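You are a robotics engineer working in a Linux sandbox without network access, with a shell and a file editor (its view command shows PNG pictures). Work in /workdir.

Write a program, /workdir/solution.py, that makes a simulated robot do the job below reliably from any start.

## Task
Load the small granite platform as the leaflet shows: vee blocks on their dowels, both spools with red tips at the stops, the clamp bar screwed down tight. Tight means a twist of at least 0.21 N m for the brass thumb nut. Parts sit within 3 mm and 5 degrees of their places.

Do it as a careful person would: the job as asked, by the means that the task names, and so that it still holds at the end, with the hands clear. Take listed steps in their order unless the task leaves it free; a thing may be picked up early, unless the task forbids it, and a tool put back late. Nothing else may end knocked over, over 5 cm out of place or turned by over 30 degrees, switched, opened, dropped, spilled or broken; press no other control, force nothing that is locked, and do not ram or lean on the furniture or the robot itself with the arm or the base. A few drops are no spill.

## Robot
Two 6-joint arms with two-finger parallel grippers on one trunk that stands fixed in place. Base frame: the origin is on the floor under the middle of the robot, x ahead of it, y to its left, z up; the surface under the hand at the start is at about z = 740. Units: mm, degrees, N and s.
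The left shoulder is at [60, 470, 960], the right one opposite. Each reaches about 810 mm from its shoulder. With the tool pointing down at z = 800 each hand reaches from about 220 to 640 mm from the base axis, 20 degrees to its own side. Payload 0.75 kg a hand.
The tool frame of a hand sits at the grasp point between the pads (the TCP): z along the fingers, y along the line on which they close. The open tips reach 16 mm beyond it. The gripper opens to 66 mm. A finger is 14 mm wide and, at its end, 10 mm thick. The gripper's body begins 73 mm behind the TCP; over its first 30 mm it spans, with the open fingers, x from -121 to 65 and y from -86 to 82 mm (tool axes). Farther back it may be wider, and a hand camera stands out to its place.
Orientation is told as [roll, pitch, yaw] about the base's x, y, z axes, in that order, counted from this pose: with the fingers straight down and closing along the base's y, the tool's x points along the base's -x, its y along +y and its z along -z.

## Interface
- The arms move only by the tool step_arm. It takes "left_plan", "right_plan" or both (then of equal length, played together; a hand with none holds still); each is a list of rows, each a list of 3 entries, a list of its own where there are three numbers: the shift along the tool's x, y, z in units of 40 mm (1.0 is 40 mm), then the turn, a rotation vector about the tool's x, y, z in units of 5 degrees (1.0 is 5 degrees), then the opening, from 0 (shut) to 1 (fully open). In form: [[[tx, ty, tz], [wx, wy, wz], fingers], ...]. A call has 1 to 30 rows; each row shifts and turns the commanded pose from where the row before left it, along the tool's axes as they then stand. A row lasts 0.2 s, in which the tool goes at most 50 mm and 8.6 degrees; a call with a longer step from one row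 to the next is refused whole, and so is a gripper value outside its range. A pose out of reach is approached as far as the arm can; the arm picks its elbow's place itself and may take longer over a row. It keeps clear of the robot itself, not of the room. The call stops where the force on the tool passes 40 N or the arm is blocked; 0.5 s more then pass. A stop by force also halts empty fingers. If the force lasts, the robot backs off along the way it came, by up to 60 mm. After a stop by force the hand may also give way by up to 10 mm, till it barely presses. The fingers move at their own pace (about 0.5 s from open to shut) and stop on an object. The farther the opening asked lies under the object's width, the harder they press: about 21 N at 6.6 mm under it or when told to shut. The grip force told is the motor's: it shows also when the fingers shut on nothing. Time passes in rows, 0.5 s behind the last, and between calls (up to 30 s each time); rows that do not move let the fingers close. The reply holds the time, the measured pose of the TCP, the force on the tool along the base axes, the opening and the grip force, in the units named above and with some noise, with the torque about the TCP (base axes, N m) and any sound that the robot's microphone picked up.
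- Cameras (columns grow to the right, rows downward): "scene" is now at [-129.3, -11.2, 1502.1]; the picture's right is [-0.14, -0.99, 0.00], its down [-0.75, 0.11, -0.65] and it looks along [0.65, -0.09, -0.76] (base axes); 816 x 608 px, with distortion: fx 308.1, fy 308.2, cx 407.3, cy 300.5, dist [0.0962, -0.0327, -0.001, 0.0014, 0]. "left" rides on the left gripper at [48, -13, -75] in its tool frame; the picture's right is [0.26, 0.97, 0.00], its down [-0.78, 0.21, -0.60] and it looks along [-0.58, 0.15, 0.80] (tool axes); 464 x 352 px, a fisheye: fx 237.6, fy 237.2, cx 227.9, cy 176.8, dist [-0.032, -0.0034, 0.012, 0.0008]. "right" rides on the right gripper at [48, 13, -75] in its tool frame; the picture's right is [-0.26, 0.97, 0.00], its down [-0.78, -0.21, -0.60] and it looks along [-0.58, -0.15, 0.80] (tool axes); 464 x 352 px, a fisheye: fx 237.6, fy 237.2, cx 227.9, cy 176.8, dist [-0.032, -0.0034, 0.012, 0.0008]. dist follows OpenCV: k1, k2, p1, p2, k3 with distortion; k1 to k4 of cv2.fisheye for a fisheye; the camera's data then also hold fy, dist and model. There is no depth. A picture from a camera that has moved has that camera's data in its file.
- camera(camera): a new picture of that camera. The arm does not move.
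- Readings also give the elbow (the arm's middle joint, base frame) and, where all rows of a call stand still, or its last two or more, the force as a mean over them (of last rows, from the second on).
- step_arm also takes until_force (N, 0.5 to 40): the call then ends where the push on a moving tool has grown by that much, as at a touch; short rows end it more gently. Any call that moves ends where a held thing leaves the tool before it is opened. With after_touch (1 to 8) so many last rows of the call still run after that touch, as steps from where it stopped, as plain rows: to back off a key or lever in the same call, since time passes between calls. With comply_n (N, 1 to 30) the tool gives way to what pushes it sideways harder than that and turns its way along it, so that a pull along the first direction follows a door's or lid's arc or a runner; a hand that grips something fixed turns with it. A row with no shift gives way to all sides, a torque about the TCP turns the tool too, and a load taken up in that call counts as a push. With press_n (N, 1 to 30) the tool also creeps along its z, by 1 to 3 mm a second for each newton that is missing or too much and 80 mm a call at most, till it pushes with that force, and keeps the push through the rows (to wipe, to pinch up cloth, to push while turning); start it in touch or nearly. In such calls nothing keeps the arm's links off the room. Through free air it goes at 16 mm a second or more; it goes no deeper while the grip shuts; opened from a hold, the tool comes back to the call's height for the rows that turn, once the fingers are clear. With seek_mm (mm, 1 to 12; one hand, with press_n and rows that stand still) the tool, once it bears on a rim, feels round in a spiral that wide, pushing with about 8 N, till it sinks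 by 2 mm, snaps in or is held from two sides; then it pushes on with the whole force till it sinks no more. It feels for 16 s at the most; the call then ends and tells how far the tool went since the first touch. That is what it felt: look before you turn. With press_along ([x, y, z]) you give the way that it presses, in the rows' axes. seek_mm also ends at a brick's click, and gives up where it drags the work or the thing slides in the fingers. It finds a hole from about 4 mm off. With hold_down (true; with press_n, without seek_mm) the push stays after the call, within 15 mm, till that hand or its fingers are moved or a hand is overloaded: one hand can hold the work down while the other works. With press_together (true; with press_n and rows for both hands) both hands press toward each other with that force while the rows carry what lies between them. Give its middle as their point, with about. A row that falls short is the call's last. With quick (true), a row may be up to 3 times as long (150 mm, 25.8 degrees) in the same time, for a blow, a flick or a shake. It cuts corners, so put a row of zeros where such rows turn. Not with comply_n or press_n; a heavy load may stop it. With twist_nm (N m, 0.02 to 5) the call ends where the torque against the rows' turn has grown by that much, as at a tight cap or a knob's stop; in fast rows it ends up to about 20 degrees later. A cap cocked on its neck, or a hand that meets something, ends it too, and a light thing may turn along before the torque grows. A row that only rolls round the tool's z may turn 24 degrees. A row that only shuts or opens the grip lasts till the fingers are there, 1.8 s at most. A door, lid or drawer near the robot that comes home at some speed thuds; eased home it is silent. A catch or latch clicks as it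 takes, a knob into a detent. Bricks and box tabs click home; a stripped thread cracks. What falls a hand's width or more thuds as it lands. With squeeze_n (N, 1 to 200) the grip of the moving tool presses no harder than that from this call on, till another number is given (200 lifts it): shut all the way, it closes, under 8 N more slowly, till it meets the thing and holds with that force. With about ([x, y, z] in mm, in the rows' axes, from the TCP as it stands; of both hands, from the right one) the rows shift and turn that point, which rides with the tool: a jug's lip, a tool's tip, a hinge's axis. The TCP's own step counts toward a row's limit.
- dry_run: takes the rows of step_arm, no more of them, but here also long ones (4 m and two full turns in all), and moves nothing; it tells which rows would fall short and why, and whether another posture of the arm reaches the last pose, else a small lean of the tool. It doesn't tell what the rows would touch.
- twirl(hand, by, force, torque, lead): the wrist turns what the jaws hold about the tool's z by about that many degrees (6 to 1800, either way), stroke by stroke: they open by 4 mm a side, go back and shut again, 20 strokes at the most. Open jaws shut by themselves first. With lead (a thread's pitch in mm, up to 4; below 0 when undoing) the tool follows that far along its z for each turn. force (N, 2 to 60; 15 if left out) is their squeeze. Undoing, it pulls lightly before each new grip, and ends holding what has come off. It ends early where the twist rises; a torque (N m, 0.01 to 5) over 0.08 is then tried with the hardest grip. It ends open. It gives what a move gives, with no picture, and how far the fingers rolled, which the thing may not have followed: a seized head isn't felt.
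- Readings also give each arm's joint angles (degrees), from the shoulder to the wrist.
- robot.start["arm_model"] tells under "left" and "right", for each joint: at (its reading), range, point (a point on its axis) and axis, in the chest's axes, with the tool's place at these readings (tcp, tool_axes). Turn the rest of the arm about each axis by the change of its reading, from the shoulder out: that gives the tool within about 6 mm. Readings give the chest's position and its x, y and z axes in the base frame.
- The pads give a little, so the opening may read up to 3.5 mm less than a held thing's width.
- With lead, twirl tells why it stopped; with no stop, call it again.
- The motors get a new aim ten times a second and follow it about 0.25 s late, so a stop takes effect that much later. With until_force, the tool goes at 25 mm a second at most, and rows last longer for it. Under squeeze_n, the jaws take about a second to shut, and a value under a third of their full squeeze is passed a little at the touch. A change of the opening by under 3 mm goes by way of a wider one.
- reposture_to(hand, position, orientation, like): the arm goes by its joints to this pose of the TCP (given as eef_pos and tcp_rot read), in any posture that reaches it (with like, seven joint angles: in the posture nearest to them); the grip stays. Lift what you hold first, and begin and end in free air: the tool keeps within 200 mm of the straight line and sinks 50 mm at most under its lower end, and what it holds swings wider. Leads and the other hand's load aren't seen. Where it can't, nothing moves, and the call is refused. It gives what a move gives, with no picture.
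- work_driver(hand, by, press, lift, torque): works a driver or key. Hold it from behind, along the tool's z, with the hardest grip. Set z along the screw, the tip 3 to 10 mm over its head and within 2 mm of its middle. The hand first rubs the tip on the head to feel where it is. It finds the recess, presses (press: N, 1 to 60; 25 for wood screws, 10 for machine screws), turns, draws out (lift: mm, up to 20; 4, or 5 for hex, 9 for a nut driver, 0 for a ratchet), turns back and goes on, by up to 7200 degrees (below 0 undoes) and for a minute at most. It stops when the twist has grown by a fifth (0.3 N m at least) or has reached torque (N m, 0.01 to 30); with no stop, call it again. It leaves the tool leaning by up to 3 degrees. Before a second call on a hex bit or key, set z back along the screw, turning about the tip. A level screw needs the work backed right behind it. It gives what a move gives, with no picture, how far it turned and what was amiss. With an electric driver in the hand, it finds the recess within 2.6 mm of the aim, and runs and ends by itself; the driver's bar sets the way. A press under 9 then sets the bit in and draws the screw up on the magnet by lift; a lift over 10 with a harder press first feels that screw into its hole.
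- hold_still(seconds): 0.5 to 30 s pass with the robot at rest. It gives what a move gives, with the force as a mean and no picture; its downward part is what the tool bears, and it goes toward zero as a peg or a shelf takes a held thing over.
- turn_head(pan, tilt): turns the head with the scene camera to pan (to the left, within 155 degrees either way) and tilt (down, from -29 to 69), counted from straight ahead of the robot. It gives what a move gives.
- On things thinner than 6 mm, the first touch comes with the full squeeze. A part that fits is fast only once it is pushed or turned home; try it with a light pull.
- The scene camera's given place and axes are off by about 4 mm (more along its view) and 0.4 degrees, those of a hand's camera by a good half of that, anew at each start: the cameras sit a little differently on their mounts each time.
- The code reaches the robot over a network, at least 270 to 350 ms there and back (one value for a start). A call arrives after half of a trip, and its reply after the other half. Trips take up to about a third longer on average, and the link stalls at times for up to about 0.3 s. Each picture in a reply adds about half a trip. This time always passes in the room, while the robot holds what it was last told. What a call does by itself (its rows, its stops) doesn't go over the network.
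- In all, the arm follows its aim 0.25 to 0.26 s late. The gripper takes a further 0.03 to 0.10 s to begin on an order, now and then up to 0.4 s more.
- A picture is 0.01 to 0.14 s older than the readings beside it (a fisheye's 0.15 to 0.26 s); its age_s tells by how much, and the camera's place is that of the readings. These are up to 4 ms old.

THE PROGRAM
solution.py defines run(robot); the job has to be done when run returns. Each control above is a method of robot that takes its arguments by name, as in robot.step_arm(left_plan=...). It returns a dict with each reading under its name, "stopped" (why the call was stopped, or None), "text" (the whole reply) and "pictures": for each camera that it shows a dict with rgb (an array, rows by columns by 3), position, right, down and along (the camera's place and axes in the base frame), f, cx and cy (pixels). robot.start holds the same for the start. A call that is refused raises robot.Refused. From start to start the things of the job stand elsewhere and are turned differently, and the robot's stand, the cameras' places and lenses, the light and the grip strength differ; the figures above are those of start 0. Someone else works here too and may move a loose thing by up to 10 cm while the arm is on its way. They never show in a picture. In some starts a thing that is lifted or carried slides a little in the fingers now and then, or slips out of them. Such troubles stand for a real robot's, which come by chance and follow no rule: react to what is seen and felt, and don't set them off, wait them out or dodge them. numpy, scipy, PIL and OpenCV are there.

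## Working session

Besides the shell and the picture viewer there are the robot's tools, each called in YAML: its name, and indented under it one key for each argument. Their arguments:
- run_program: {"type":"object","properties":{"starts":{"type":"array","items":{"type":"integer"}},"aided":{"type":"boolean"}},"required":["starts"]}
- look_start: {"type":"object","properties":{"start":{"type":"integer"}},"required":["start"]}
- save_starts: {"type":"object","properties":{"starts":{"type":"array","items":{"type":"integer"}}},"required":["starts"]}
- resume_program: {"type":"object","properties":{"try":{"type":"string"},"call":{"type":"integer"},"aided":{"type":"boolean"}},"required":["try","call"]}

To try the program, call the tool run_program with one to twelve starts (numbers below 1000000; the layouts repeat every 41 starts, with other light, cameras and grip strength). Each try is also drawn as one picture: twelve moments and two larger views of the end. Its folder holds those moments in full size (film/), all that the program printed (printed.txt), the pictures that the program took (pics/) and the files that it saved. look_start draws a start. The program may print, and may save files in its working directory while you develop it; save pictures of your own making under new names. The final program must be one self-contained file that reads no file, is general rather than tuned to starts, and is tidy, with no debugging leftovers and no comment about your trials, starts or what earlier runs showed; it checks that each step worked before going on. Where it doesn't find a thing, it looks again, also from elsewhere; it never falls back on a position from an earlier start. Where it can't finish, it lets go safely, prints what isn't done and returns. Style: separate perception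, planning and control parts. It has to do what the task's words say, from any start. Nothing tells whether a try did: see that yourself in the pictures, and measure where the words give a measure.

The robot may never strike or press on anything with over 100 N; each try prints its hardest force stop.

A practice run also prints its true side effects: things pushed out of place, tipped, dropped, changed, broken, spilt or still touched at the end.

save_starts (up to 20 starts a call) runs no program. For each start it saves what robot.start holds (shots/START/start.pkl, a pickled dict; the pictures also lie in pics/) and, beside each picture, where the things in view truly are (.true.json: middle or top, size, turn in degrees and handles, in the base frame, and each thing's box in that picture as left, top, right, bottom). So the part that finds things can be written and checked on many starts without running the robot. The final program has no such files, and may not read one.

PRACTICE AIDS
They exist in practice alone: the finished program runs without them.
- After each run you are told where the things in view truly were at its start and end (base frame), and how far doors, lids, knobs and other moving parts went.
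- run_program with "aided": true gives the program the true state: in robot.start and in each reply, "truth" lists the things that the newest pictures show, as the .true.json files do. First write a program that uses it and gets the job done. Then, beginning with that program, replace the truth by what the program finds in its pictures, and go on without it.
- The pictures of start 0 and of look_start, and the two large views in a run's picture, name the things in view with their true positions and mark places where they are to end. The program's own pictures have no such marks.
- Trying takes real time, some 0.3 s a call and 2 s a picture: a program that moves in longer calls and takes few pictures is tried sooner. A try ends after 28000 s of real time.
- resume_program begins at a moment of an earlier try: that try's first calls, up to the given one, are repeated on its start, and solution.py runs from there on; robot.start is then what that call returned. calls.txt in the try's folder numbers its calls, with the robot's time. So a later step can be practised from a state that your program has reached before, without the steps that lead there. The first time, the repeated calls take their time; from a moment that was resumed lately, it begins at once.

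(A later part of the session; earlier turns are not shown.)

```bash
cd /workdir; cat src/a_geometry.py
```

```text
"""Load the granite platform: four vee blocks, two spools, the clamp bar and two thumb nuts.

Units are mm and radians unless a name says otherwise; poses are 4 x 4 matrices.
The file has five parts: models, perception, planning, control and the job itself.
"""
import heapq
import itertools

import cv2
import numpy as np
from scipy.spatial import ConvexHull
from scipy.spatial.transform import Rotation

inv = np.linalg.inv
norm = np.linalg.norm
rad = np.radians
deg = np.degrees


class Setback(Exception):
    """A step did not work out; the job looks again and plans anew."""


# ======================================================================================
# Models: poses, the shapes of the things, the arm
# ======================================================================================

def frame(rotation=None, position=(0, 0, 0)):
    pose = np.eye(4)
    if rotation is not None:
        pose[:3, :3] = rotation
    pose[:3, 3] = position
    return pose


def shift(*position):
    return frame(None, np.ravel(position))


def turn(axis, angle):
    """The pose that turns about the x, y or z axis (0, 1, 2)."""
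    i, j = (axis + 1) % 3, (axis + 2) % 3
    pose = np.eye(4)
    pose[i, i] = pose[j, j] = np.cos(angle)
    pose[j, i] = np.sin(angle)
    pose[i, j] = -pose[j, i]
    return pose


def twist(vector):
    """The pose with a shift (first three numbers) and a rotation vector (last three)."""
    return frame(Rotation.from_rotvec(vector[3:]).as_matrix(), vector[:3])


def untwist(pose):
    return np.r_[pose[:3, 3], Rotation.from_matrix(pose[:3, :3]).as_rotvec()]


def carry(pose, points):
    return np.asarray(points, float) @ pose[:3, :3].T + pose[:3, 3]


def unit(vectors):
    return vectors / np.maximum(norm(vectors, axis=-1, keepdims=True), 1e-12)


def least_turn(a, b):
    """The smallest rotation that takes direction a to direction b."""
    axis = np.cross(a, b)
    return twist(np.r_[0, 0, 0, unit(axis) * np.arctan2(norm(axis), np.dot(a, b))])


def turned_about(pose, rotation, point):
    return shift(point) @ rotation @ shift(-np.asarray(point)) @ pose


def offset(pose, aim):
    """How far a pose is shifted and turned from an aim, in the room's axes."""
    return untwist(shift(-aim[:3, 3]) @ pose @ inv(aim) @ shift(aim[:3, 3]))


def between(a, b, count):
    """Poses on the straight way from a (left out) to b."""
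    step = untwist(inv(a) @ b)
    return [a @ twist(step * k / count) for k in range(1, count + 1)]


def box(x0, x1, y0, y1, z0, z1):
    return np.array([(x, y, z) for x in (x0, x1) for y in (y0, y1) for z in (z0, z1)], float)


def cylinder(x, y, radius, z0, z1, sides=20):
    angles = np.arange(sides) * 2 * np.pi / sides
    return np.array([(x + radius * np.cos(a), y + radius * np.sin(a), z) for z in (z0, z1) for a in angles])


class Solid:
    """A convex piece of one paint."""

    def __init__(self, corners, paint):
        self.corners, self.paint = np.asarray(corners, float), paint
        hull = ConvexHull(self.corners)
        _, first, face = np.unique(hull.equations.round(5) + 0.0, axis=0, return_index=True, return_inverse=True)
        face = face.ravel()
        self.planes = hull.equations[first]
        self.edges = np.array([(tri[(k + 1) % 3], tri[(k + 2) % 3], face[i], face[near[k]])
                               for i, (tri, near) in enumerate(zip(hull.simplices, hull.neighbors))
                               for k in range(3) if face[i] < face[near[k]]])
        self.middle = self.corners.mean(0)
        self.radius = norm(self.corners - self.middle, axis=1).max()


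class Shape:
    """A rigid thing made of convex pieces."""

    def __init__(self, pieces):
        self.solids = [Solid(corners, paint) for corners, paint in pieces]
        self.corners = np.concatenate([s.corners for s in self.solids])
        self.ends = np.concatenate([s.corners[s.edges[:, :2]] for s in self.solids])
        self.faces = np.concatenate([s.planes[s.edges[:, 2:]] for s in self.solids])
        owner = np.concatenate([[i] * len(s.edges) for i, s in enumerate(self.solids)])
        self.inside = np.array([s.middle for s in self.solids])[owner]
        self.paints = np.array([s.paint for s in self.solids])[owner]


TABLE_Z = 740.0
PLATE_Z = TABLE_Z + 68      # the platform's frame lies in the middle of the plate's top
POCKET_Z = TABLE_Z + 13     # the floor of the pallet's pockets
SLOT = 38.0                 # the vee blocks stand this far from the middle, along x and y
DOWEL_TOP = 14.0
STUD_Y, POST_TOP, STUD_TOP = 88.0, 46.5, 72.0
STOP_X = 52.0
SPOOL_AXIS_Z = 32.0
BAR_TOP = 58.2
PITCH, THREAD_START = 1.25, 8.3     # a nut runs down its stud from this height over the bar
STAND = (-600, 186, -700, 700, 0, 840)      # the robot's own table, in the base frame


def platform_shape():
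    pieces = [(box(-89.5, 89.5, -149.5, 149.5, -61.5, -13), 'granite'),
              (box(-67.5, 67.5, -114.8, 114.8, -13, -0.2), 'side'),
              (box(-67.5, 67.5, -114.8, 114.8, -0.2, 0), 'plate')]
    for b in (-1, 1):
        pieces += [(cylinder(0, b * STUD_Y, 7.9, 0, POST_TOP), 'post'),
                   (cylinder(0, b * STUD_Y, 3.9, POST_TOP, STUD_TOP - 0.3, 12), 'stud'),
                   (box(STOP_X + 0.3, 63.3, b * SLOT - 5.7, b * SLOT + 5.7, 0, 34.3), 'black')]
        for a in (-1, 1):
            pieces.append((cylinder(a * 55.9, b * 102.9, 4.3, 0, 2.7, 10), 'black'))
            pieces += [(cylinder(a * SLOT, b * (SLOT + d), 2.9, 0, 11.5, 8), 'dowel') for d in (-22, 22)]
    return Shape(pieces)


def vee_shape():
    """Long side along x, origin in the middle of the underside."""
    pieces = [(box(-29, 29, -9, 9, 0, 9.8), 'blue')]
    for s in (-1, 1):
        horn = [(0, 5), (16, 5), (16, 29.7), (13.2, 29.7), (0, 16.5)]
        pieces += [([(s * x, y, z) for x, z in horn for y in (-9, 9)], 'blue'),
                   (cylinder(s * 22, 0, 3.4, 9.8, 9.82, 12), 'hole')]
    return Shape(pieces)


def spool_shape():
    """Axis along z, red tip up, origin in the middle."""
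    steps = [(-50, -24, 11, 'steel'), (-24, -12, 8, 'steel'), (-12, 12, 11, 'steel'),
             (12, 24, 8, 'red'), (24, 42, 11, 'steel'), (42, 50, 11, 'red')]
    return Shape([(cylinder(0, 0, r, z0, z1), paint) for z0, z1, r, paint in steps])


def bar_shape():
    """Long side along x, origin under the middle of the pad."""
    return Shape([(box(-99.7, 99.7, -10.8, 10.8, 3, 15), 'orange'), (box(-60, 60, -9, 9, 0, 3), 'pad')]
                 + [(cylinder(s * STUD_Y, 0, 4.6, 15, 15.02, 14), 'hole') for s in (-1, 1)])


def nut_shape():
    """Axis along z, origin under the hub."""
    return Shape([(cylinder(0, 0, 14.8, 4.8, 17, 28), 'brass'), (cylinder(0, 0, 8, 0, 4.8), 'brass'),
                  (cylinder(0, 0, 4.3, 17, 17.02, 14), 'hole')])


def finger_pieces(grow=0.0):
    """The finger on the tool's +y side with the gripper shut."""
    g = grow
    tip = [(x, y, 15.4 + g) for x in (8.4 + g, -1.5 - g) for y in (-g, 1 + g)]
    tip += [(x, y, -38.6) for x in (19 + g, -20.8 - g) for y in (4.9 - g, 22 + g)]
    outline = [(19.5 + (8.7 + g) * np.cos(a), -50.5 + (8.7 + g) * np.sin(a)) for a in rad(np.arange(-90, 61, 30))]
    outline += [(19 + g, -38.6), (-20.8 - g, -38.6), (-26 - g, -53), (-23 - g, -59.5)]
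    root = [(x, y, z) for x, z in outline for y in ((15.4 - z) * 0.09 - g, 24.7 + g)]
    return [np.array(tip), np.array(root), box(-20 - g, 20 + g, 7 - g, 24.7 + g, -76, -59.5)]


def finger_shapes(grow):
    return {s: Shape([(corners * [1, s, 1], 'finger') for corners in finger_pieces(grow)]) for s in (-1, 1)}


PLATFORM = platform_shape()
PALLET = Shape([(box(-75, 75, -35, 35, 0, 35), 'pallet')])
LEAFLET = Shape([(box(0, 3, -210, 210, 0, 305), 'paper')])
LEAFLET_LEAN = rad(30)
FINGER_COVER = finger_shapes(1.0)
FULL_OPENING = 66.0
PAD = np.array([3.0, 0.0, 8.0])     # the middle between the pads, in the tool frame
TIP = np.array([3.4, 0.0, 15.4])    # the middle between the fingers' ends
EYE = np.array([48.0, 0.0, -75.0])  # about where the hand's camera is


class Kind:
    """A sort of loose part.

    `rests` are the turns in which it lies still, the most useful first; `twins` the turns that leave it the same.
    `bulk` lists boxes and (with a seventh entry) cylinders round it. Each of `pinches` is a place between the pads,
    how far behind the fingertips it is, the line on which they close, the width there and a cost.
    """

    def __init__(self, name, shape, paint, rests, twins, bulk, pinches):
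        self.name, self.shape, self.paint, self.bulk = name, shape, paint, bulk
        self.twins, self.round = np.array(twins), len(twins) > 2
        self.least_share = 0.42 if self.round else 0.55
        self.middle = (shape.corners.min(0) + shape.corners.max(0)) / 2
        self.radius = norm(shape.corners - self.middle, axis=1).max()
        self.rests = [self.resting(rest) for rest in rests]
        grips = []
        for place, depth, line, width, cost in pinches:
            across = unit(np.cross(line, [0, 0, -1.0]))
            square = frame(np.c_[across, line, np.cross(across, line)], place)
            grips += [(square @ turn(1, angle) @ shift([0, 0, depth] - TIP), width, cost)
                      for angle in rad(np.arange(0, 360, 5))]
        self.grips, self.widths, costs = (np.array(column) for column in zip(*grips))
        eyes = self.grips[:, :3, :3] @ EYE + self.grips[:, :3, 3]
        away = norm(eyes - np.clip(eyes, shape.corners.min(0), shape.corners.max(0)), axis=1)
        self.grip_costs = costs + (np.maximum(48 - away, 0) / 9) ** 2

    def resting(self, rotation):
        """The part, turned, with its middle over the origin and its lowest point at z = 0."""
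        x, y, _ = carry(rotation, self.middle)
        return shift(-x, -y, -carry(rotation, self.shape.corners)[:, 2].min()) @ rotation


def level(angle):
    return np.array([np.cos(angle), np.sin(angle), 0.0])


UPRIGHT, ON_SIDE, UPSIDE_DOWN = np.eye(4), turn(0, np.pi / 2), turn(0, np.pi)
HALF_TURNS = [turn(2, a) for a in (0, np.pi)]
ALL_TURNS = [turn(2, a) for a in rad(np.arange(0, 360, 15))]
VEE = Kind('vee block', vee_shape(), 'blue', [UPRIGHT, ON_SIDE, UPSIDE_DOWN], HALF_TURNS,
           [(-29, 29, -9, 9, 0, 10), (-16, 16, -9, 9, 0, 30)],
           [((0, 0, 24), 5, level(0), 32, 0.0), ((0, 0, 25), 2, level(0), 32, 0.6),
            ((0, 0, 12), 6, level(np.pi / 2), 18, 0.3)]
           + [((s * 11, 0, 19), 4, level(np.pi / 2), 18, 1.0) for s in (-1, 1)]
           + [((0, 0, 23), 4, level(s * np.arctan2(9, 16)), 36.7, 1.6) for s in (-1, 1)])
SPOOL = Kind('spool', spool_shape(), 'red', [turn(1, np.pi / 2), UPRIGHT, UPSIDE_DOWN], ALL_TURNS,
             [(-11, 11, -11, 11, -50, 50, True)],
             [((0, 0, z), 6.5, level(0), 22, abs(z) / 20) for z in (-7, 0, 7)])
BAR = Kind('clamp bar', bar_shape(), 'orange', [UPRIGHT, ON_SIDE, UPSIDE_DOWN], HALF_TURNS,
           [(-100, 100, -11, 11, 0, 15)],
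           [((x, 0, 11), 6, level(np.pi / 2), 22, (x / 28) ** 2) for x in range(-50, 51, 10)])
NUT = Kind('thumb nut', nut_shape(), 'brass', [UPRIGHT, ON_SIDE, UPSIDE_DOWN], ALL_TURNS,
           [(-15, 15, -15, 15, 0, 17, True)], [((0, 0, 11), 3, level(0), 30, 0.0)])
KINDS = (VEE, SPOOL, BAR, NUT)


class Part:
    """A part, where it was last seen, and other poses that would have looked much the same."""

    def __init__(self, kind, pose, lookalikes=()):
        self.kind, self.pose, self.lookalikes = kind, pose, list(lookalikes)

    @property
    def middle(self):
        return carry(self.pose, self.kind.middle)

    @property
    def on_platform(self):
        return self.middle[2] > PLATE_Z - 4 and not (self.kind is SPOOL and abs(self.pose[2, 2]) > 0.9)


class Seat:
    """Where a part belongs on the platform; `rise` is how far above it the part is clear of its pins."""

    def __init__(self, name, kind, pose, rise):
        self.name, self.kind, self.pose, self.rise = name, kind, pose, rise

    @property
    def rests_on(self):
        """The seats that cannot be filled while this one is."""
        below = [seat for seat in SEATS if KINDS.index(seat.kind) < KINDS.index(self.kind)]
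        return [seat for seat in below if self.kind is not SPOOL or seat.pose[1, 3] == self.pose[1, 3]]


SIDES = {'left': 1, 'right': -1}
SEATS = ([Seat(f'{row} {side} vee block', VEE, shift(x, s * SLOT, 0) @ turn(2, np.pi / 2), DOWEL_TOP)
          for row, x in (('far', SLOT), ('near', -SLOT)) for side, s in SIDES.items()]
         + [Seat(f'{side} spool', SPOOL, shift(STOP_X - 50, s * SLOT, SPOOL_AXIS_Z) @ turn(1, np.pi / 2), 14.0)
            for side, s in SIDES.items()]
         + [Seat('clamp bar', BAR, shift(0, 0, BAR_TOP - 15) @ turn(2, np.pi / 2), STUD_TOP - BAR_TOP + 12)]
         + [Seat(f'{side} thumb nut', NUT, shift(0, s * STUD_Y, BAR_TOP), STUD_TOP - BAR_TOP)
            for side, s in SIDES.items()])


class Room:
    """What stands where. All poses are in the base frame as the scene camera first had it."""

    def __init__(self, platform, leaflet):
        self.platform, self.leaflet, self.pallet = platform, leaflet, None
        self.loose, self.seated = [], {}

    def parts(self, without=None):
        return [part for part in self.loose + list(self.seated.values()) if part is not without]

    def bodies(self, camera, without=None, without_loose=None, platform=True):
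        """The things' shapes with their poses in a camera's frame, but for one part or the loose ones of a kind."""
        things = [(part.kind.shape, part.pose) for part in self.parts(without)
                  if part.kind is not without_loose or part not in self.loose]
        things += [(PLATFORM, self.platform)] * platform + [(PALLET, self.pallet)] * (self.pallet is not None)
        return [(shape, inv(camera) @ pose) for shape, pose in things]

    def in_work_area(self, point):
        """Whether a point is on this job's part of the table and in front of the leaflet."""
        x, y, _ = carry(inv(self.platform), point)
        depth, across, _ = carry(inv(self.leaflet), [point[0], point[1], TABLE_Z])
        return -300 < x < 260 and abs(y) < 600 and (depth < 0 or abs(across) > 230)

    def floors(self, point, slack):
        """The heights of the level faces on which a part near a point may stand."""
        x, y, _ = np.abs(carry(inv(self.platform), point))
        on_slab, on_plate = max(x - 90, y - 150), max(x - 68, y - 115)
        return ([TABLE_Z] * int(on_slab > -slack) + [PLATE_Z] * int(on_plate < slack)
                + [PLATE_Z - 12] * int(on_slab < slack and on_plate > -slack))


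class Kinematics:
    """One arm; the joints are waist, shoulder, elbow, forearm roll, wrist pitch and tool roll."""

    UPPER, CRANK, FORE, HAND = 300.0, 60.0, 300.0, 199.7
    LOW, HIGH = rad([-170, -95, 12, -168, 12, -168]), rad([170, 68.5, 160, 168, 118, 168])

    def __init__(self, side):
        self.sign = 1 if side == 'right' else -1
        self.shoulder = np.array([60.0, -470.0 * self.sign, 960.0])

    def from_reading(self, angles):
        s = self.sign
        return rad(np.array(angles, float)[[0, 1, 3, 4, 5, 6]]) * [s, 1, 1, s, 1, s]

    def chain(self, q):
        """The tool's pose, and a point and the direction of each joint's axis."""
        waist = shift(self.shoulder) @ turn(2, q[0])
        elbow = waist @ turn(1, q[1]) @ shift(self.CRANK, 0, self.UPPER) @ turn(1, q[2])
        wrist = elbow @ shift(0, 0, self.FORE) @ turn(2, q[3])
        tool = wrist @ turn(1, q[4]) @ turn(2, q[5]) @ shift(0, 0, self.HAND)
        points = np.array([waist[:3, 3]] * 2 + [elbow[:3, 3]] + [wrist[:3, 3]] * 3)
        axes = np.array([waist[:3, 2], waist[:3, 1], waist[:3, 1], elbow[:3, 2], wrist[:3, 1], tool[:3, 2]])
        return tool, points, axes

    def pose(self, q):
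        return self.chain(q)[0]

    def jacobian(self, q):
        """The tool's shift and turn, in its own axes, for each joint."""
        tool, points, axes = self.chain(q)
        return np.c_[np.cross(axes, tool[:3, 3] - points) @ tool[:3, :3], axes @ tool[:3, :3]].T

    def load(self, q, payload=0.0):
        """The torque of gravity on each joint in N m."""
        tool, points, axes = self.chain(q)
        elbow, wrist = points[2], points[3]
        masses = [(0.8, (points[1] + 2 * elbow) / 3, 2), (0.32, (2 * elbow + wrist) / 3, 3),
                  (0.41, 0.15 * elbow + 0.85 * wrist, 4), (0.12, wrist + 45 * tool[:3, 2], 5),
                  (0.75, carry(tool, [-25, 0, -100]), 6), (payload, tool[:3, 3], 6)]
        torque = np.zeros(6)
        for mass, place, count in masses:
            arm = place - points[:count]
            torque[:count] += 9.81e-3 * mass * (arm[:, 0] * axes[:count, 1] - arm[:, 1] * axes[:count, 0])
        return torque

    def solve(self, poses):
        """Joint angles for one or many tool poses, and the reach that is left over in mm."""
        poses = np.asarray(poses)
        wrist = poses[..., :3, 3] - self.HAND * poses[..., :3, 2] - self.shoulder
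        upper, crank = np.hypot(self.UPPER, self.CRANK), np.arctan2(self.CRANK, self.UPPER)
        span = norm(wrist, axis=-1)
        bend = np.arccos(np.clip((span ** 2 - upper ** 2 - self.FORE ** 2) / (2 * upper * self.FORE), -1, 1))
        waist = np.arctan2(wrist[..., 1], wrist[..., 0])
        lift = (np.arctan2(np.hypot(wrist[..., 0], wrist[..., 1]), wrist[..., 2])
                - np.arctan2(self.FORE * np.sin(bend), upper + self.FORE * np.cos(bend)))
        cw, sw, cf, sf = np.cos(waist), np.sin(waist), np.cos(lift + bend), np.sin(lift + bend)
        forearm = np.stack([np.stack([cw * cf, sw * cf, -sf], -1), np.stack([-sw, cw, 0 * cw], -1),
                            np.stack([cw * sf, sw * sf, cf], -1)], -2)
        m = forearm @ poses[..., :3, :3]
        q = np.stack([waist, lift - crank, bend + crank, np.arctan2(m[..., 1, 2], m[..., 0, 2]),
                      np.arccos(np.clip(m[..., 2, 2], -1, 1)), np.arctan2(m[..., 2, 1], -m[..., 2, 0])], -1)
        return q, upper + self.FORE - span

    def leeway(self, q):
        """How far the joints are from their limits."""
        return np.minimum(q - self.LOW, self.HIGH - q).min(-1)
```

```bash
cd /workdir; cat src/c_planning.py
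```

```text
# ======================================================================================
# Planning: obstacles, grips, ways of the arm
# ======================================================================================

def skin(corners, spacing):
    """Points all over a convex piece."""
    corners = np.asarray(corners, float)
    points = [corners]
    for a, b, c in corners[ConvexHull(corners).simplices]:
        n = int(2 * max(norm(a - b), norm(b - c), norm(c - a)) / spacing) + 1
        i, j = np.array([(i, j) for i in range(n + 1) for j in range(n + 1 - i)]).T[..., None] / n
        points.append(a + (b - a) * i + (c - a) * j)
    points = np.concatenate(points)
    _, first = np.unique((points / spacing).round(), axis=0, return_index=True)
    return np.r_[corners, points[first]]


FINGER_SKIN = np.concatenate([skin(piece, spacing) for piece, spacing in zip(finger_pieces(), (4.5, 9, 12))])
BODY_SKIN = np.concatenate([skin(box(-22, 22, -86, 86, -103, -73), 11), skin(box(-121, -22, -24, 24, -135, -82), 11),
                            skin(box(-38, 38, -38, 38, -240, -103), 25)])
CAMERA_SKIN = skin([(x, y, z) for x, z in ((41, -80), (55, -70), (65, -84), (51, -95)) for y in (2, 26)], 7)


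def hand_skin(side, opening):
    """Points on a hand in its tool frame, and the room to be left round each."""
    finger = FINGER_SKIN + [0, opening / 2, 0]
    points = np.concatenate([finger, finger * [1, -1, 1], BODY_SKIN, CAMERA_SKIN * [1, -SIDES[side], 1]])
    return points, np.interp(-points[:, 2], [-12, 20, 75, 130], [1.0, 1.8, 3, 7])


def part_skin(kind):
    return np.concatenate([skin(box(*bounds[:6]), 7) for bounds in kind.bulk])


class Obstacles:
    """Boxes and cylinders that the hands keep clear of."""

    def __init__(self, placed):
        self.placed = placed
        bounds = np.array([b[:6] for _, b in placed], float).reshape(-1, 3, 2)
        self.frames = np.array([inv(pose @ shift(b.mean(1))) for (pose, _), b in zip(placed, bounds)])
        self.halves = (bounds[..., 1] - bounds[..., 0]) / 2
        self.round = np.array([len(b) > 6 for _, b in placed])

    @classmethod
    def of(cls, room, without=None):
        fixed = [(-2000, 2000, -2000, 2000, -400, -68), (-90, 90, -150, 150, -68, -12), (-68, 68, -115, 115, -12, 0)]
        for s in (-1, 1):
            y = s * STUD_Y
            fixed += [(-8, 8, y - 8, y + 8, 0, POST_TOP, True), (-4, 4, y - 4, y + 4, 0, STUD_TOP, True),
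                      (STOP_X, 64, s * SLOT - 6, s * SLOT + 6, 0, 35)]
            fixed += [(x - 3, x + 3, s * d - 3, s * d + 3, 0, DOWEL_TOP, True) for x in (-SLOT, SLOT) for d in (16, 60)]
        placed = [(room.platform, bounds) for bounds in fixed]
        placed += [(room.leaflet, (-8, 60, -220, 220, -30, 315)), (np.eye(4), STAND)]
        placed += [(room.pallet, (-78, 78, -38, 38, 0, 35))] * (room.pallet is not None)
        return cls(placed + [(part.pose, bounds) for part in room.parts(without) for bounds in part.kind.bulk])

    def plus(self, pose, bulk):
        return Obstacles(self.placed + [(pose, bounds) for bounds in bulk])

    def distances(self, points, which=slice(None)):
        frames, halves = self.frames[which], self.halves[which]
        local = np.abs(points @ frames[:, :3, :3].transpose(0, 2, 1) + frames[:, None, :3, 3])
        round_ = self.round[which]
        local[round_, :, 0], local[round_, :, 1] = np.hypot(local[round_, :, 0], local[round_, :, 1]), 0
        out = local - halves[:, None]
        most = np.maximum(np.maximum(out[..., 0], out[..., 1]), out[..., 2])
        np.maximum(out, 0, out=out)
        return np.sqrt(np.einsum('ijk,ijk->ij', out, out)) + np.minimum(most, 0)

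    def gaps(self, pose, points):
        """The room, up to 25 mm, round each of the points that ride on a pose."""
        points = carry(pose, points)
        near = self.distances(points[::25]).min(1) < 60
        return self.distances(points, near).min(0, initial=25.0)

    def clearance(self, pose, points, margins):
        return (self.gaps(pose, points) - margins).min()


def effort(calibration, tools):
    """How awkward tool poses are for an arm; infinite where it cannot take them."""
    q, left = calibration.joints(tools)
    tilt = deg(np.arccos(np.clip(-tools[..., 2, 2], -1, 1)))
    leeway = deg(calibration.model.leeway(q))
    cost = (tilt / 50) ** 2 + np.maximum(0, 2.5 - left / 13) ** 2 + np.maximum(0, 1.1 - leeway / 16) ** 2
    cost += 0.5 * np.maximum(0, 4 - leeway) ** 2
    return np.where((left > 4) & (leeway > 0.3) & (tilt < 72), cost, np.inf)


def backed_off(tool, distance):
    """The pose from which an empty hand comes in: back along the fingers and up."""
    return shift(unit(np.array([0, 0, 1.0]) - 1.5 * tool[:3, 2]) * distance) @ tool


class Station:
    """The ways in which one hand can grip a part at one pose, and lift it by `rise`.

    `gap` is the room on either side of the part between the open fingers.
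    """

    def __init__(self, hand, kind, pose, rise, gap, obstacles, on_table=False):
        self.hand, self.kind, self.pose, self.rise, self.gap, self.obstacles = hand, kind, pose, rise, gap, obstacles
        twins = kind.twins
        if kind.round and abs(pose[2, 2]) < 0.9:
            pose = pose @ turn(2, np.arctan2(-pose[2, 0], pose[2, 1]))
            twins = twins[::12] if on_table else twins
        self.poses = pose @ twins
        self.tools = self.poses[:, None] @ kind.grips
        self.costs = np.full(self.tools.shape[:2], np.inf)
        down = self.tools[..., 2, 2] < -0.3
        tools = self.tools[down]
        self.costs[down] = (effort(hand.calibration, tools) + effort(hand.calibration, shift(0, 0, rise) @ tools)) / 2
        self.checked = np.zeros(self.costs.shape, bool)
        self.with_part = None

    def confirm(self, grip):
        """Whether the cheapest way with this grip is known to be clear; if it is not known, it is checked."""
        way = self.costs[:, grip].argmin(), grip
        if self.checked[way]:
            return True
        self.checked[way] = True
        self.with_part = self.with_part or self.obstacles.plus(self.pose, self.kind.bulk)
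        points, margins = hand_skin(self.hand.side, self.kind.widths[grip] + 2 * self.gap)
        tool, room = self.tools[way], 3.0
        for distance in (0, 12, 26, 45):
            room = min(room, (self.with_part.gaps(backed_off(tool, distance), points) / margins).min())
            if room < 0.6:
                break
        reachable = room >= 0.6 and np.isfinite(effort(self.hand.calibration, backed_off(tool, 45)))
        self.costs[way] += 0.4 * (3 - room) ** 2 + 15 * max(1 - room, 0) if reachable else np.inf
        return False


class Leg:
    """One carry by one hand, from a station to another one."""

    def __init__(self, part, start, end, seat):
        self.part, self.start, self.end, self.seat, self.hand = part, start, end, seat, start.hand
        self.grip = 0

    def cost(self):
        costs = self.start.costs.min(0) + self.end.costs.min(0) + self.part.kind.grip_costs
        self.grip = costs.argmin()
        return costs[self.grip]

    def confirm(self):
        return self.end.confirm(self.grip) and self.start.confirm(self.grip)

    def pose_at(self, station):
        return station.poses[station.costs[:, self.grip].argmin()]


def free_places(room, kind, obstacles, rests):
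    """Poses on the open table at which a part may be laid down to be gripped anew, each with a cost."""
    x0, y0, _ = room.platform[:3, 3]
    spots = grid_of(x0 + np.arange(-205, 40, 24.0), y0 + np.arange(-336, 400, 24.0), TABLE_Z + 25)
    spots = spots[obstacles.distances(spots, slice(1, None)).min(0) > 40]
    chance, points, places = np.random.default_rng(len(spots)), part_skin(kind)[::3], []
    for k in chance.integers(len(spots), size=600 if len(spots) else 0):
        rest = rests[chance.integers(len(rests))]
        pose = shift(spots[k, 0], spots[k, 1], TABLE_Z) @ turn(2, chance.uniform(-np.pi, np.pi)) @ rest
        placed = carry(pose, points)
        gap = obstacles.distances(placed, slice(1, None)).min()
        edge = min(placed[:, 0].min() - (x0 - 270), placed[:, 1].min() - (y0 - 410))
        if gap > 22 and edge > 25:
            rolls = kind.round and abs(pose[2, 2]) < 0.9
            places.append((pose, 25 / gap + (25 + 60 * rolls) / edge + 1.0 * rolls * abs(pose[1, 2])))
    return places[:260]


def rise_of(part):
    """How far a part has to be lifted to be free of what it lies in."""
    if part.on_platform:
        return 32.0
    return 30.0 if part.kind is SPOOL and abs(part.pose[2, 2]) > 0.9 else 15.0


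def pick_stations(room, hands, part, shun):
    """Both hands' ways to grip a loose part; `shun` lists grips that failed, which are then thought less of."""
    obstacles = Obstacles.of(room, without=part)
    gap = 4.5 if part.on_platform else 6.5
    stations = [Station(hand, part.kind, part.pose, rise_of(part), gap, obstacles) for hand in hands]
    for station in stations:
        for hand, kind, tool in shun:
            if hand is station.hand and kind is part.kind:
                alike = np.einsum('...ij,ij', station.tools[..., :3, :3], tool[:3, :3]) > 2.9
                station.costs += 1.5 * (alike & (norm(station.tools[..., :3, 3] - tool[:3, 3], axis=-1) < 40))
    return stations


def table_stations(room, hands, parts, rests):
    """For each free place on the table, its cost and both hands' ways to grip a part there."""
    kind, obstacles = parts[0].kind, Obstacles.of(room, without=parts[0] if len(parts) == 1 else None)
    return [(cost, [Station(hand, kind, pose, 15.0, 6.5, obstacles, True) for hand in hands])
            for pose, cost in free_places(room, kind, obstacles, rests)]


def plan_carry(room, hands, parts, seat, shun=()):
    """The first leg of the easiest way to bring one of the parts to a seat, directly or by way of the table."""
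    kind, target = seat.kind, room.platform @ seat.pose
    routes = [(part, pick_stations(room, hands, part, shun),
               [Station(hand, kind, target, seat.rise + 4, 3.5, Obstacles.of(room, without=part)) for hand in hands])
              for part in parts]
    options = [(0.0, [Leg(part, start, end, seat)]) for part, starts, ends in routes for start, end in zip(starts, ends)]
    direct = cheapest(options)
    if direct is not None and direct.total < 2.5:
        return direct
    for cost, stops in table_stations(room, hands, parts, kind.rests[:1]):
        options += [(0.7 + cost, [Leg(part, start, stops[i], None), Leg(part, stops[j], end, seat)])
                    for part, starts, ends in routes for i, start in enumerate(starts) for j, end in enumerate(ends)]
    return cheapest(options) or plan_clearing(room, hands, parts[0], shun)


def plan_clearing(room, hands, part, shun=()):
    """A leg that brings a part to the open table, lying as usefully as it can."""
    starts = pick_stations(room, hands, part, shun)
    for rest in part.kind.rests[:1 if part.kind is SPOOL else 2]:
        leg = cheapest([(cost, [Leg(part, start, stop, None)])
                        for cost, stops in table_stations(room, hands, [part], [rest]) for start, stop in zip(starts, stops)])
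        if leg is not None:
            return leg
    raise Setback(f'no grip on the {part.kind.name} was found')


def plan_lay_down(hand):
    """A pose on the open table for the held part, however it sits in the fingers."""
    kind, obstacles = hand.part.kind, Obstacles.of(hand.room)
    points, margins = hand_skin(hand.side, hand.opening + 12)
    hanging = tool_pose([0, 0, 0]) @ hand.held
    hanging[2, 3] -= min(carry(hanging, kind.shape.corners)[:, 2].min(), -TIP[2] - 4)
    for rest in kind.rests[:1 if kind is SPOOL else 2] + [hanging]:
        places = free_places(hand.room, kind, obstacles, [rest])
        poses = [(pose @ twin, cost) for pose, cost in places for twin in (kind.twins[:1] if rest is hanging else kind.twins)]
        tools = np.array([pose for pose, _ in poses]).reshape(-1, 4, 4) @ inv(hand.held)
        costs = (effort(hand.calibration, tools) + [cost for _, cost in poses]
                 + norm(tools[:, :3, 3] - hand.tool[:3, 3], axis=1) / 300)
        for k in np.argsort(costs)[:150]:
            if costs[k] < 8 and min(obstacles.clearance(backed_off(tools[k], d), points, margins) for d in (0, 20, 45)) > 0:
                return poses[k][0]
    raise Setback(f'there is no place to lay the {kind.name} down')


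def plan_first_turn(hand, tool, stud):
    """Poses that turn a held nut clockwise about its stud, as far as the arm has room for."""
    obstacles, tools = Obstacles.of(hand.room), [tool]
    for angle in rad(np.arange(6, 91, 6)):
        turned = turned_about(tool, turn(2, -angle), stud)
        q, left = hand.calibration.joints(turned)
        if left < 16 or hand.model.leeway(q) < rad(3) or obstacles.clearance(turned, *hand_skin(hand.side, NUT_OPENING)) < 1:
            break
        tools.append(turned)
    return tools


STROKE_STEP = rad(6)
NUT_OPENING = 40.0


def plan_strokes(room, hands, nut):
    """The hand that can sweep widest round a nut on its stud, and its poses, clockwise, in the nut's frame."""
    obstacles, seat = Obstacles.of(room, without=nut), shift(nut.pose[0, 3], nut.pose[1, 3], PLATE_Z + BAR_TOP)
    headings = np.array([turn(2, -angle) for angle in np.arange(0, 2 * np.pi - 1e-6, STROKE_STEP)])
    best = (0.0, None, None)
    for hand in hands:
        points, margins = hand_skin(hand.side, NUT_OPENING)
        for tilt in range(-55, 56, 5):
            sweep = headings @ NUT.grips[tilt // 5]
            q, left = hand.calibration.joints(seat @ sweep)
            free = (left > 20) & (hand.model.leeway(q) > rad(4))
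            free[free] = [obstacles.clearance(tool, points, margins) > 0.5 for tool in seat @ sweep[free]]
            smooth = free & np.roll(free, -1) & (np.abs(np.roll(q, -1, 0) - q).max(1) < 3.5 * STROKE_STEP)
            for first in np.nonzero(smooth)[0]:
                count = np.r_[np.roll(smooth, -first)[:30], False].argmin()
                merit = count * (1 - (tilt / 75) ** 2) + 0.01 * np.roll(left, -first)[:count + 1].min()
                if count >= 4 and merit > best[0]:
                    best = merit, hand, np.roll(sweep, -first, 0)[:count + 1]
    if best[1] is None:
        raise Setback('no hand has room to turn the nut')
    return best[1:]


def cheapest(options):
    """The first leg of the cheapest option; an option's grips are checked for room only when it is in the lead."""
    queue = [(0.0, k) for k in range(len(options))]
    for _ in range(60000):
        if not queue:
            break
        bound, k = heapq.heappop(queue)
        extra, legs = options[k]
        cost = extra + sum(leg.cost() for leg in legs)
        if cost <= bound + 1e-9 and all(leg.confirm() for leg in legs[::-1]):
            legs[0].total = cost
            return legs[0]
        if np.isfinite(cost):
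            heapq.heappush(queue, (cost, k))
    return None


def tool_pose(position, tilt=0.0, heading=0.0, roll=0.0):
    """The fingers point down, leaning by `tilt` toward `heading`."""
    return shift(position) @ turn(2, heading) @ turn(1, -tilt) @ turn(2, roll) @ turn(1, np.pi)


def plan_view(hand, obstacles, point, distance, heading=None, tilt=0.0):
    """A pose from which the hand's camera sees a point clear of the open fingers, as near as can be to a wish."""
    model = hand.calibration.model
    outward = np.arctan2(*(point - model.shoulder)[1::-1])
    heading = outward if heading is None else heading
    spot = inv(hand.calibration.mount)[:3, 3] + distance * unit(np.array([-0.3, 0.15 * SIDES[hand.side], 1]))
    wishes = np.array([(t, outward + h, r) for t in rad(np.arange(0, 56, 8)) for h in rad(np.arange(-90, 91, 15))
                       for r in rad([-40, 0, 40])])
    tools = np.array([tool_pose(point, *wish) @ shift(-spot) for wish in wishes])
    costs = effort(hand.calibration, tools) + (wishes[:, 1] - heading) ** 2 + 4 * (wishes[:, 0] - tilt) ** 2
    costs += 0.3 * np.abs(wishes[:, 2])
    for k in np.argsort(costs)[:80]:
        if np.isfinite(costs[k]) and obstacles.clearance(tools[k], *hand_skin(hand.side, FULL_OPENING)) > 14:
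            return tools[k]
    return None


def raised(calibration, q, height):
    """The joints with the tool lifted to a height, and drawn in as far as the arm's length calls for."""
    model, tool = calibration.model, calibration.tool(q)
    tool = shift(0, 0, max(height - tool[2, 3], 0)) @ tool
    wrist = carry(tool, [0, 0, -model.HAND]) - model.shoulder
    out = norm(wrist[:2])
    spare = np.sqrt(max(592 ** 2 - wrist[2] ** 2, 1)) - out
    q = calibration.joints(shift(*(wrist[:2] / out * min(spare, 0)), 0) @ tool)[0]
    return np.clip(q, model.LOW + rad(3), model.HIGH - rad(3))


def way_room(calibration, obstacles, waypoints, points, margins, least):
    """By how much a way keeps its distance, unless it is under `least`; next to its ends less of it is asked."""
    tools = []
    for a, b in zip(waypoints, waypoints[1:]):
        count = int(np.abs((b - a) * [650, 650, 500, 250, 250, 130]).max() / 14) + 1
        tools += [calibration.tool(a + (b - a) * k / count) for k in range(count)]
    tools.append(calibration.tool(waypoints[-1]))
    first, last = (obstacles.clearance(tools[k], points, margins) for k in (0, -1))
    gone = np.r_[0, np.cumsum(norm(np.diff([tool[:3, 3] for tool in tools], axis=0), axis=1))]
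    asked = np.minimum(np.minimum(first + 0.12 * gone, last + 0.12 * (gone[-1] - gone)) - 3, 14)
    room = np.inf
    for k in np.argsort(np.arange(len(tools)) % 5, kind='stable'):
        room = min(room, obstacles.clearance(tools[k], points, margins) - asked[k])
        if room < least:
            break
    return room


def plan_way(hand, obstacles, start, goal, points, margins):
    """Joint waypoints from one posture to another, as low over the things in between as may be."""
    calibration, best = hand.calibration, (-4.0, None)
    ways = [[goal]]
    for height in (800, 850, 890, 915, 940, 975, 1010):
        first, last = ([raised(calibration, q, height)] * int(calibration.tool(q)[2, 3] < height - 8) for q in (start, goal))
        ways += [way + [goal] for way in ([last, first, first + last] if first and last else [first + last]) if way]
        ways += [first + [hand.home] + last + [goal]] * (height > 950)
    for way in ways:
        room = way_room(calibration, obstacles, [start] + way, points, margins, best[0])
        if room >= 0:
            return way
        best = max(best, (room, way), key=lambda found: found[0])
    if best[1] is None:
        raise Setback(f'no clear way for the {hand.side} hand')
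    return best[1]
```

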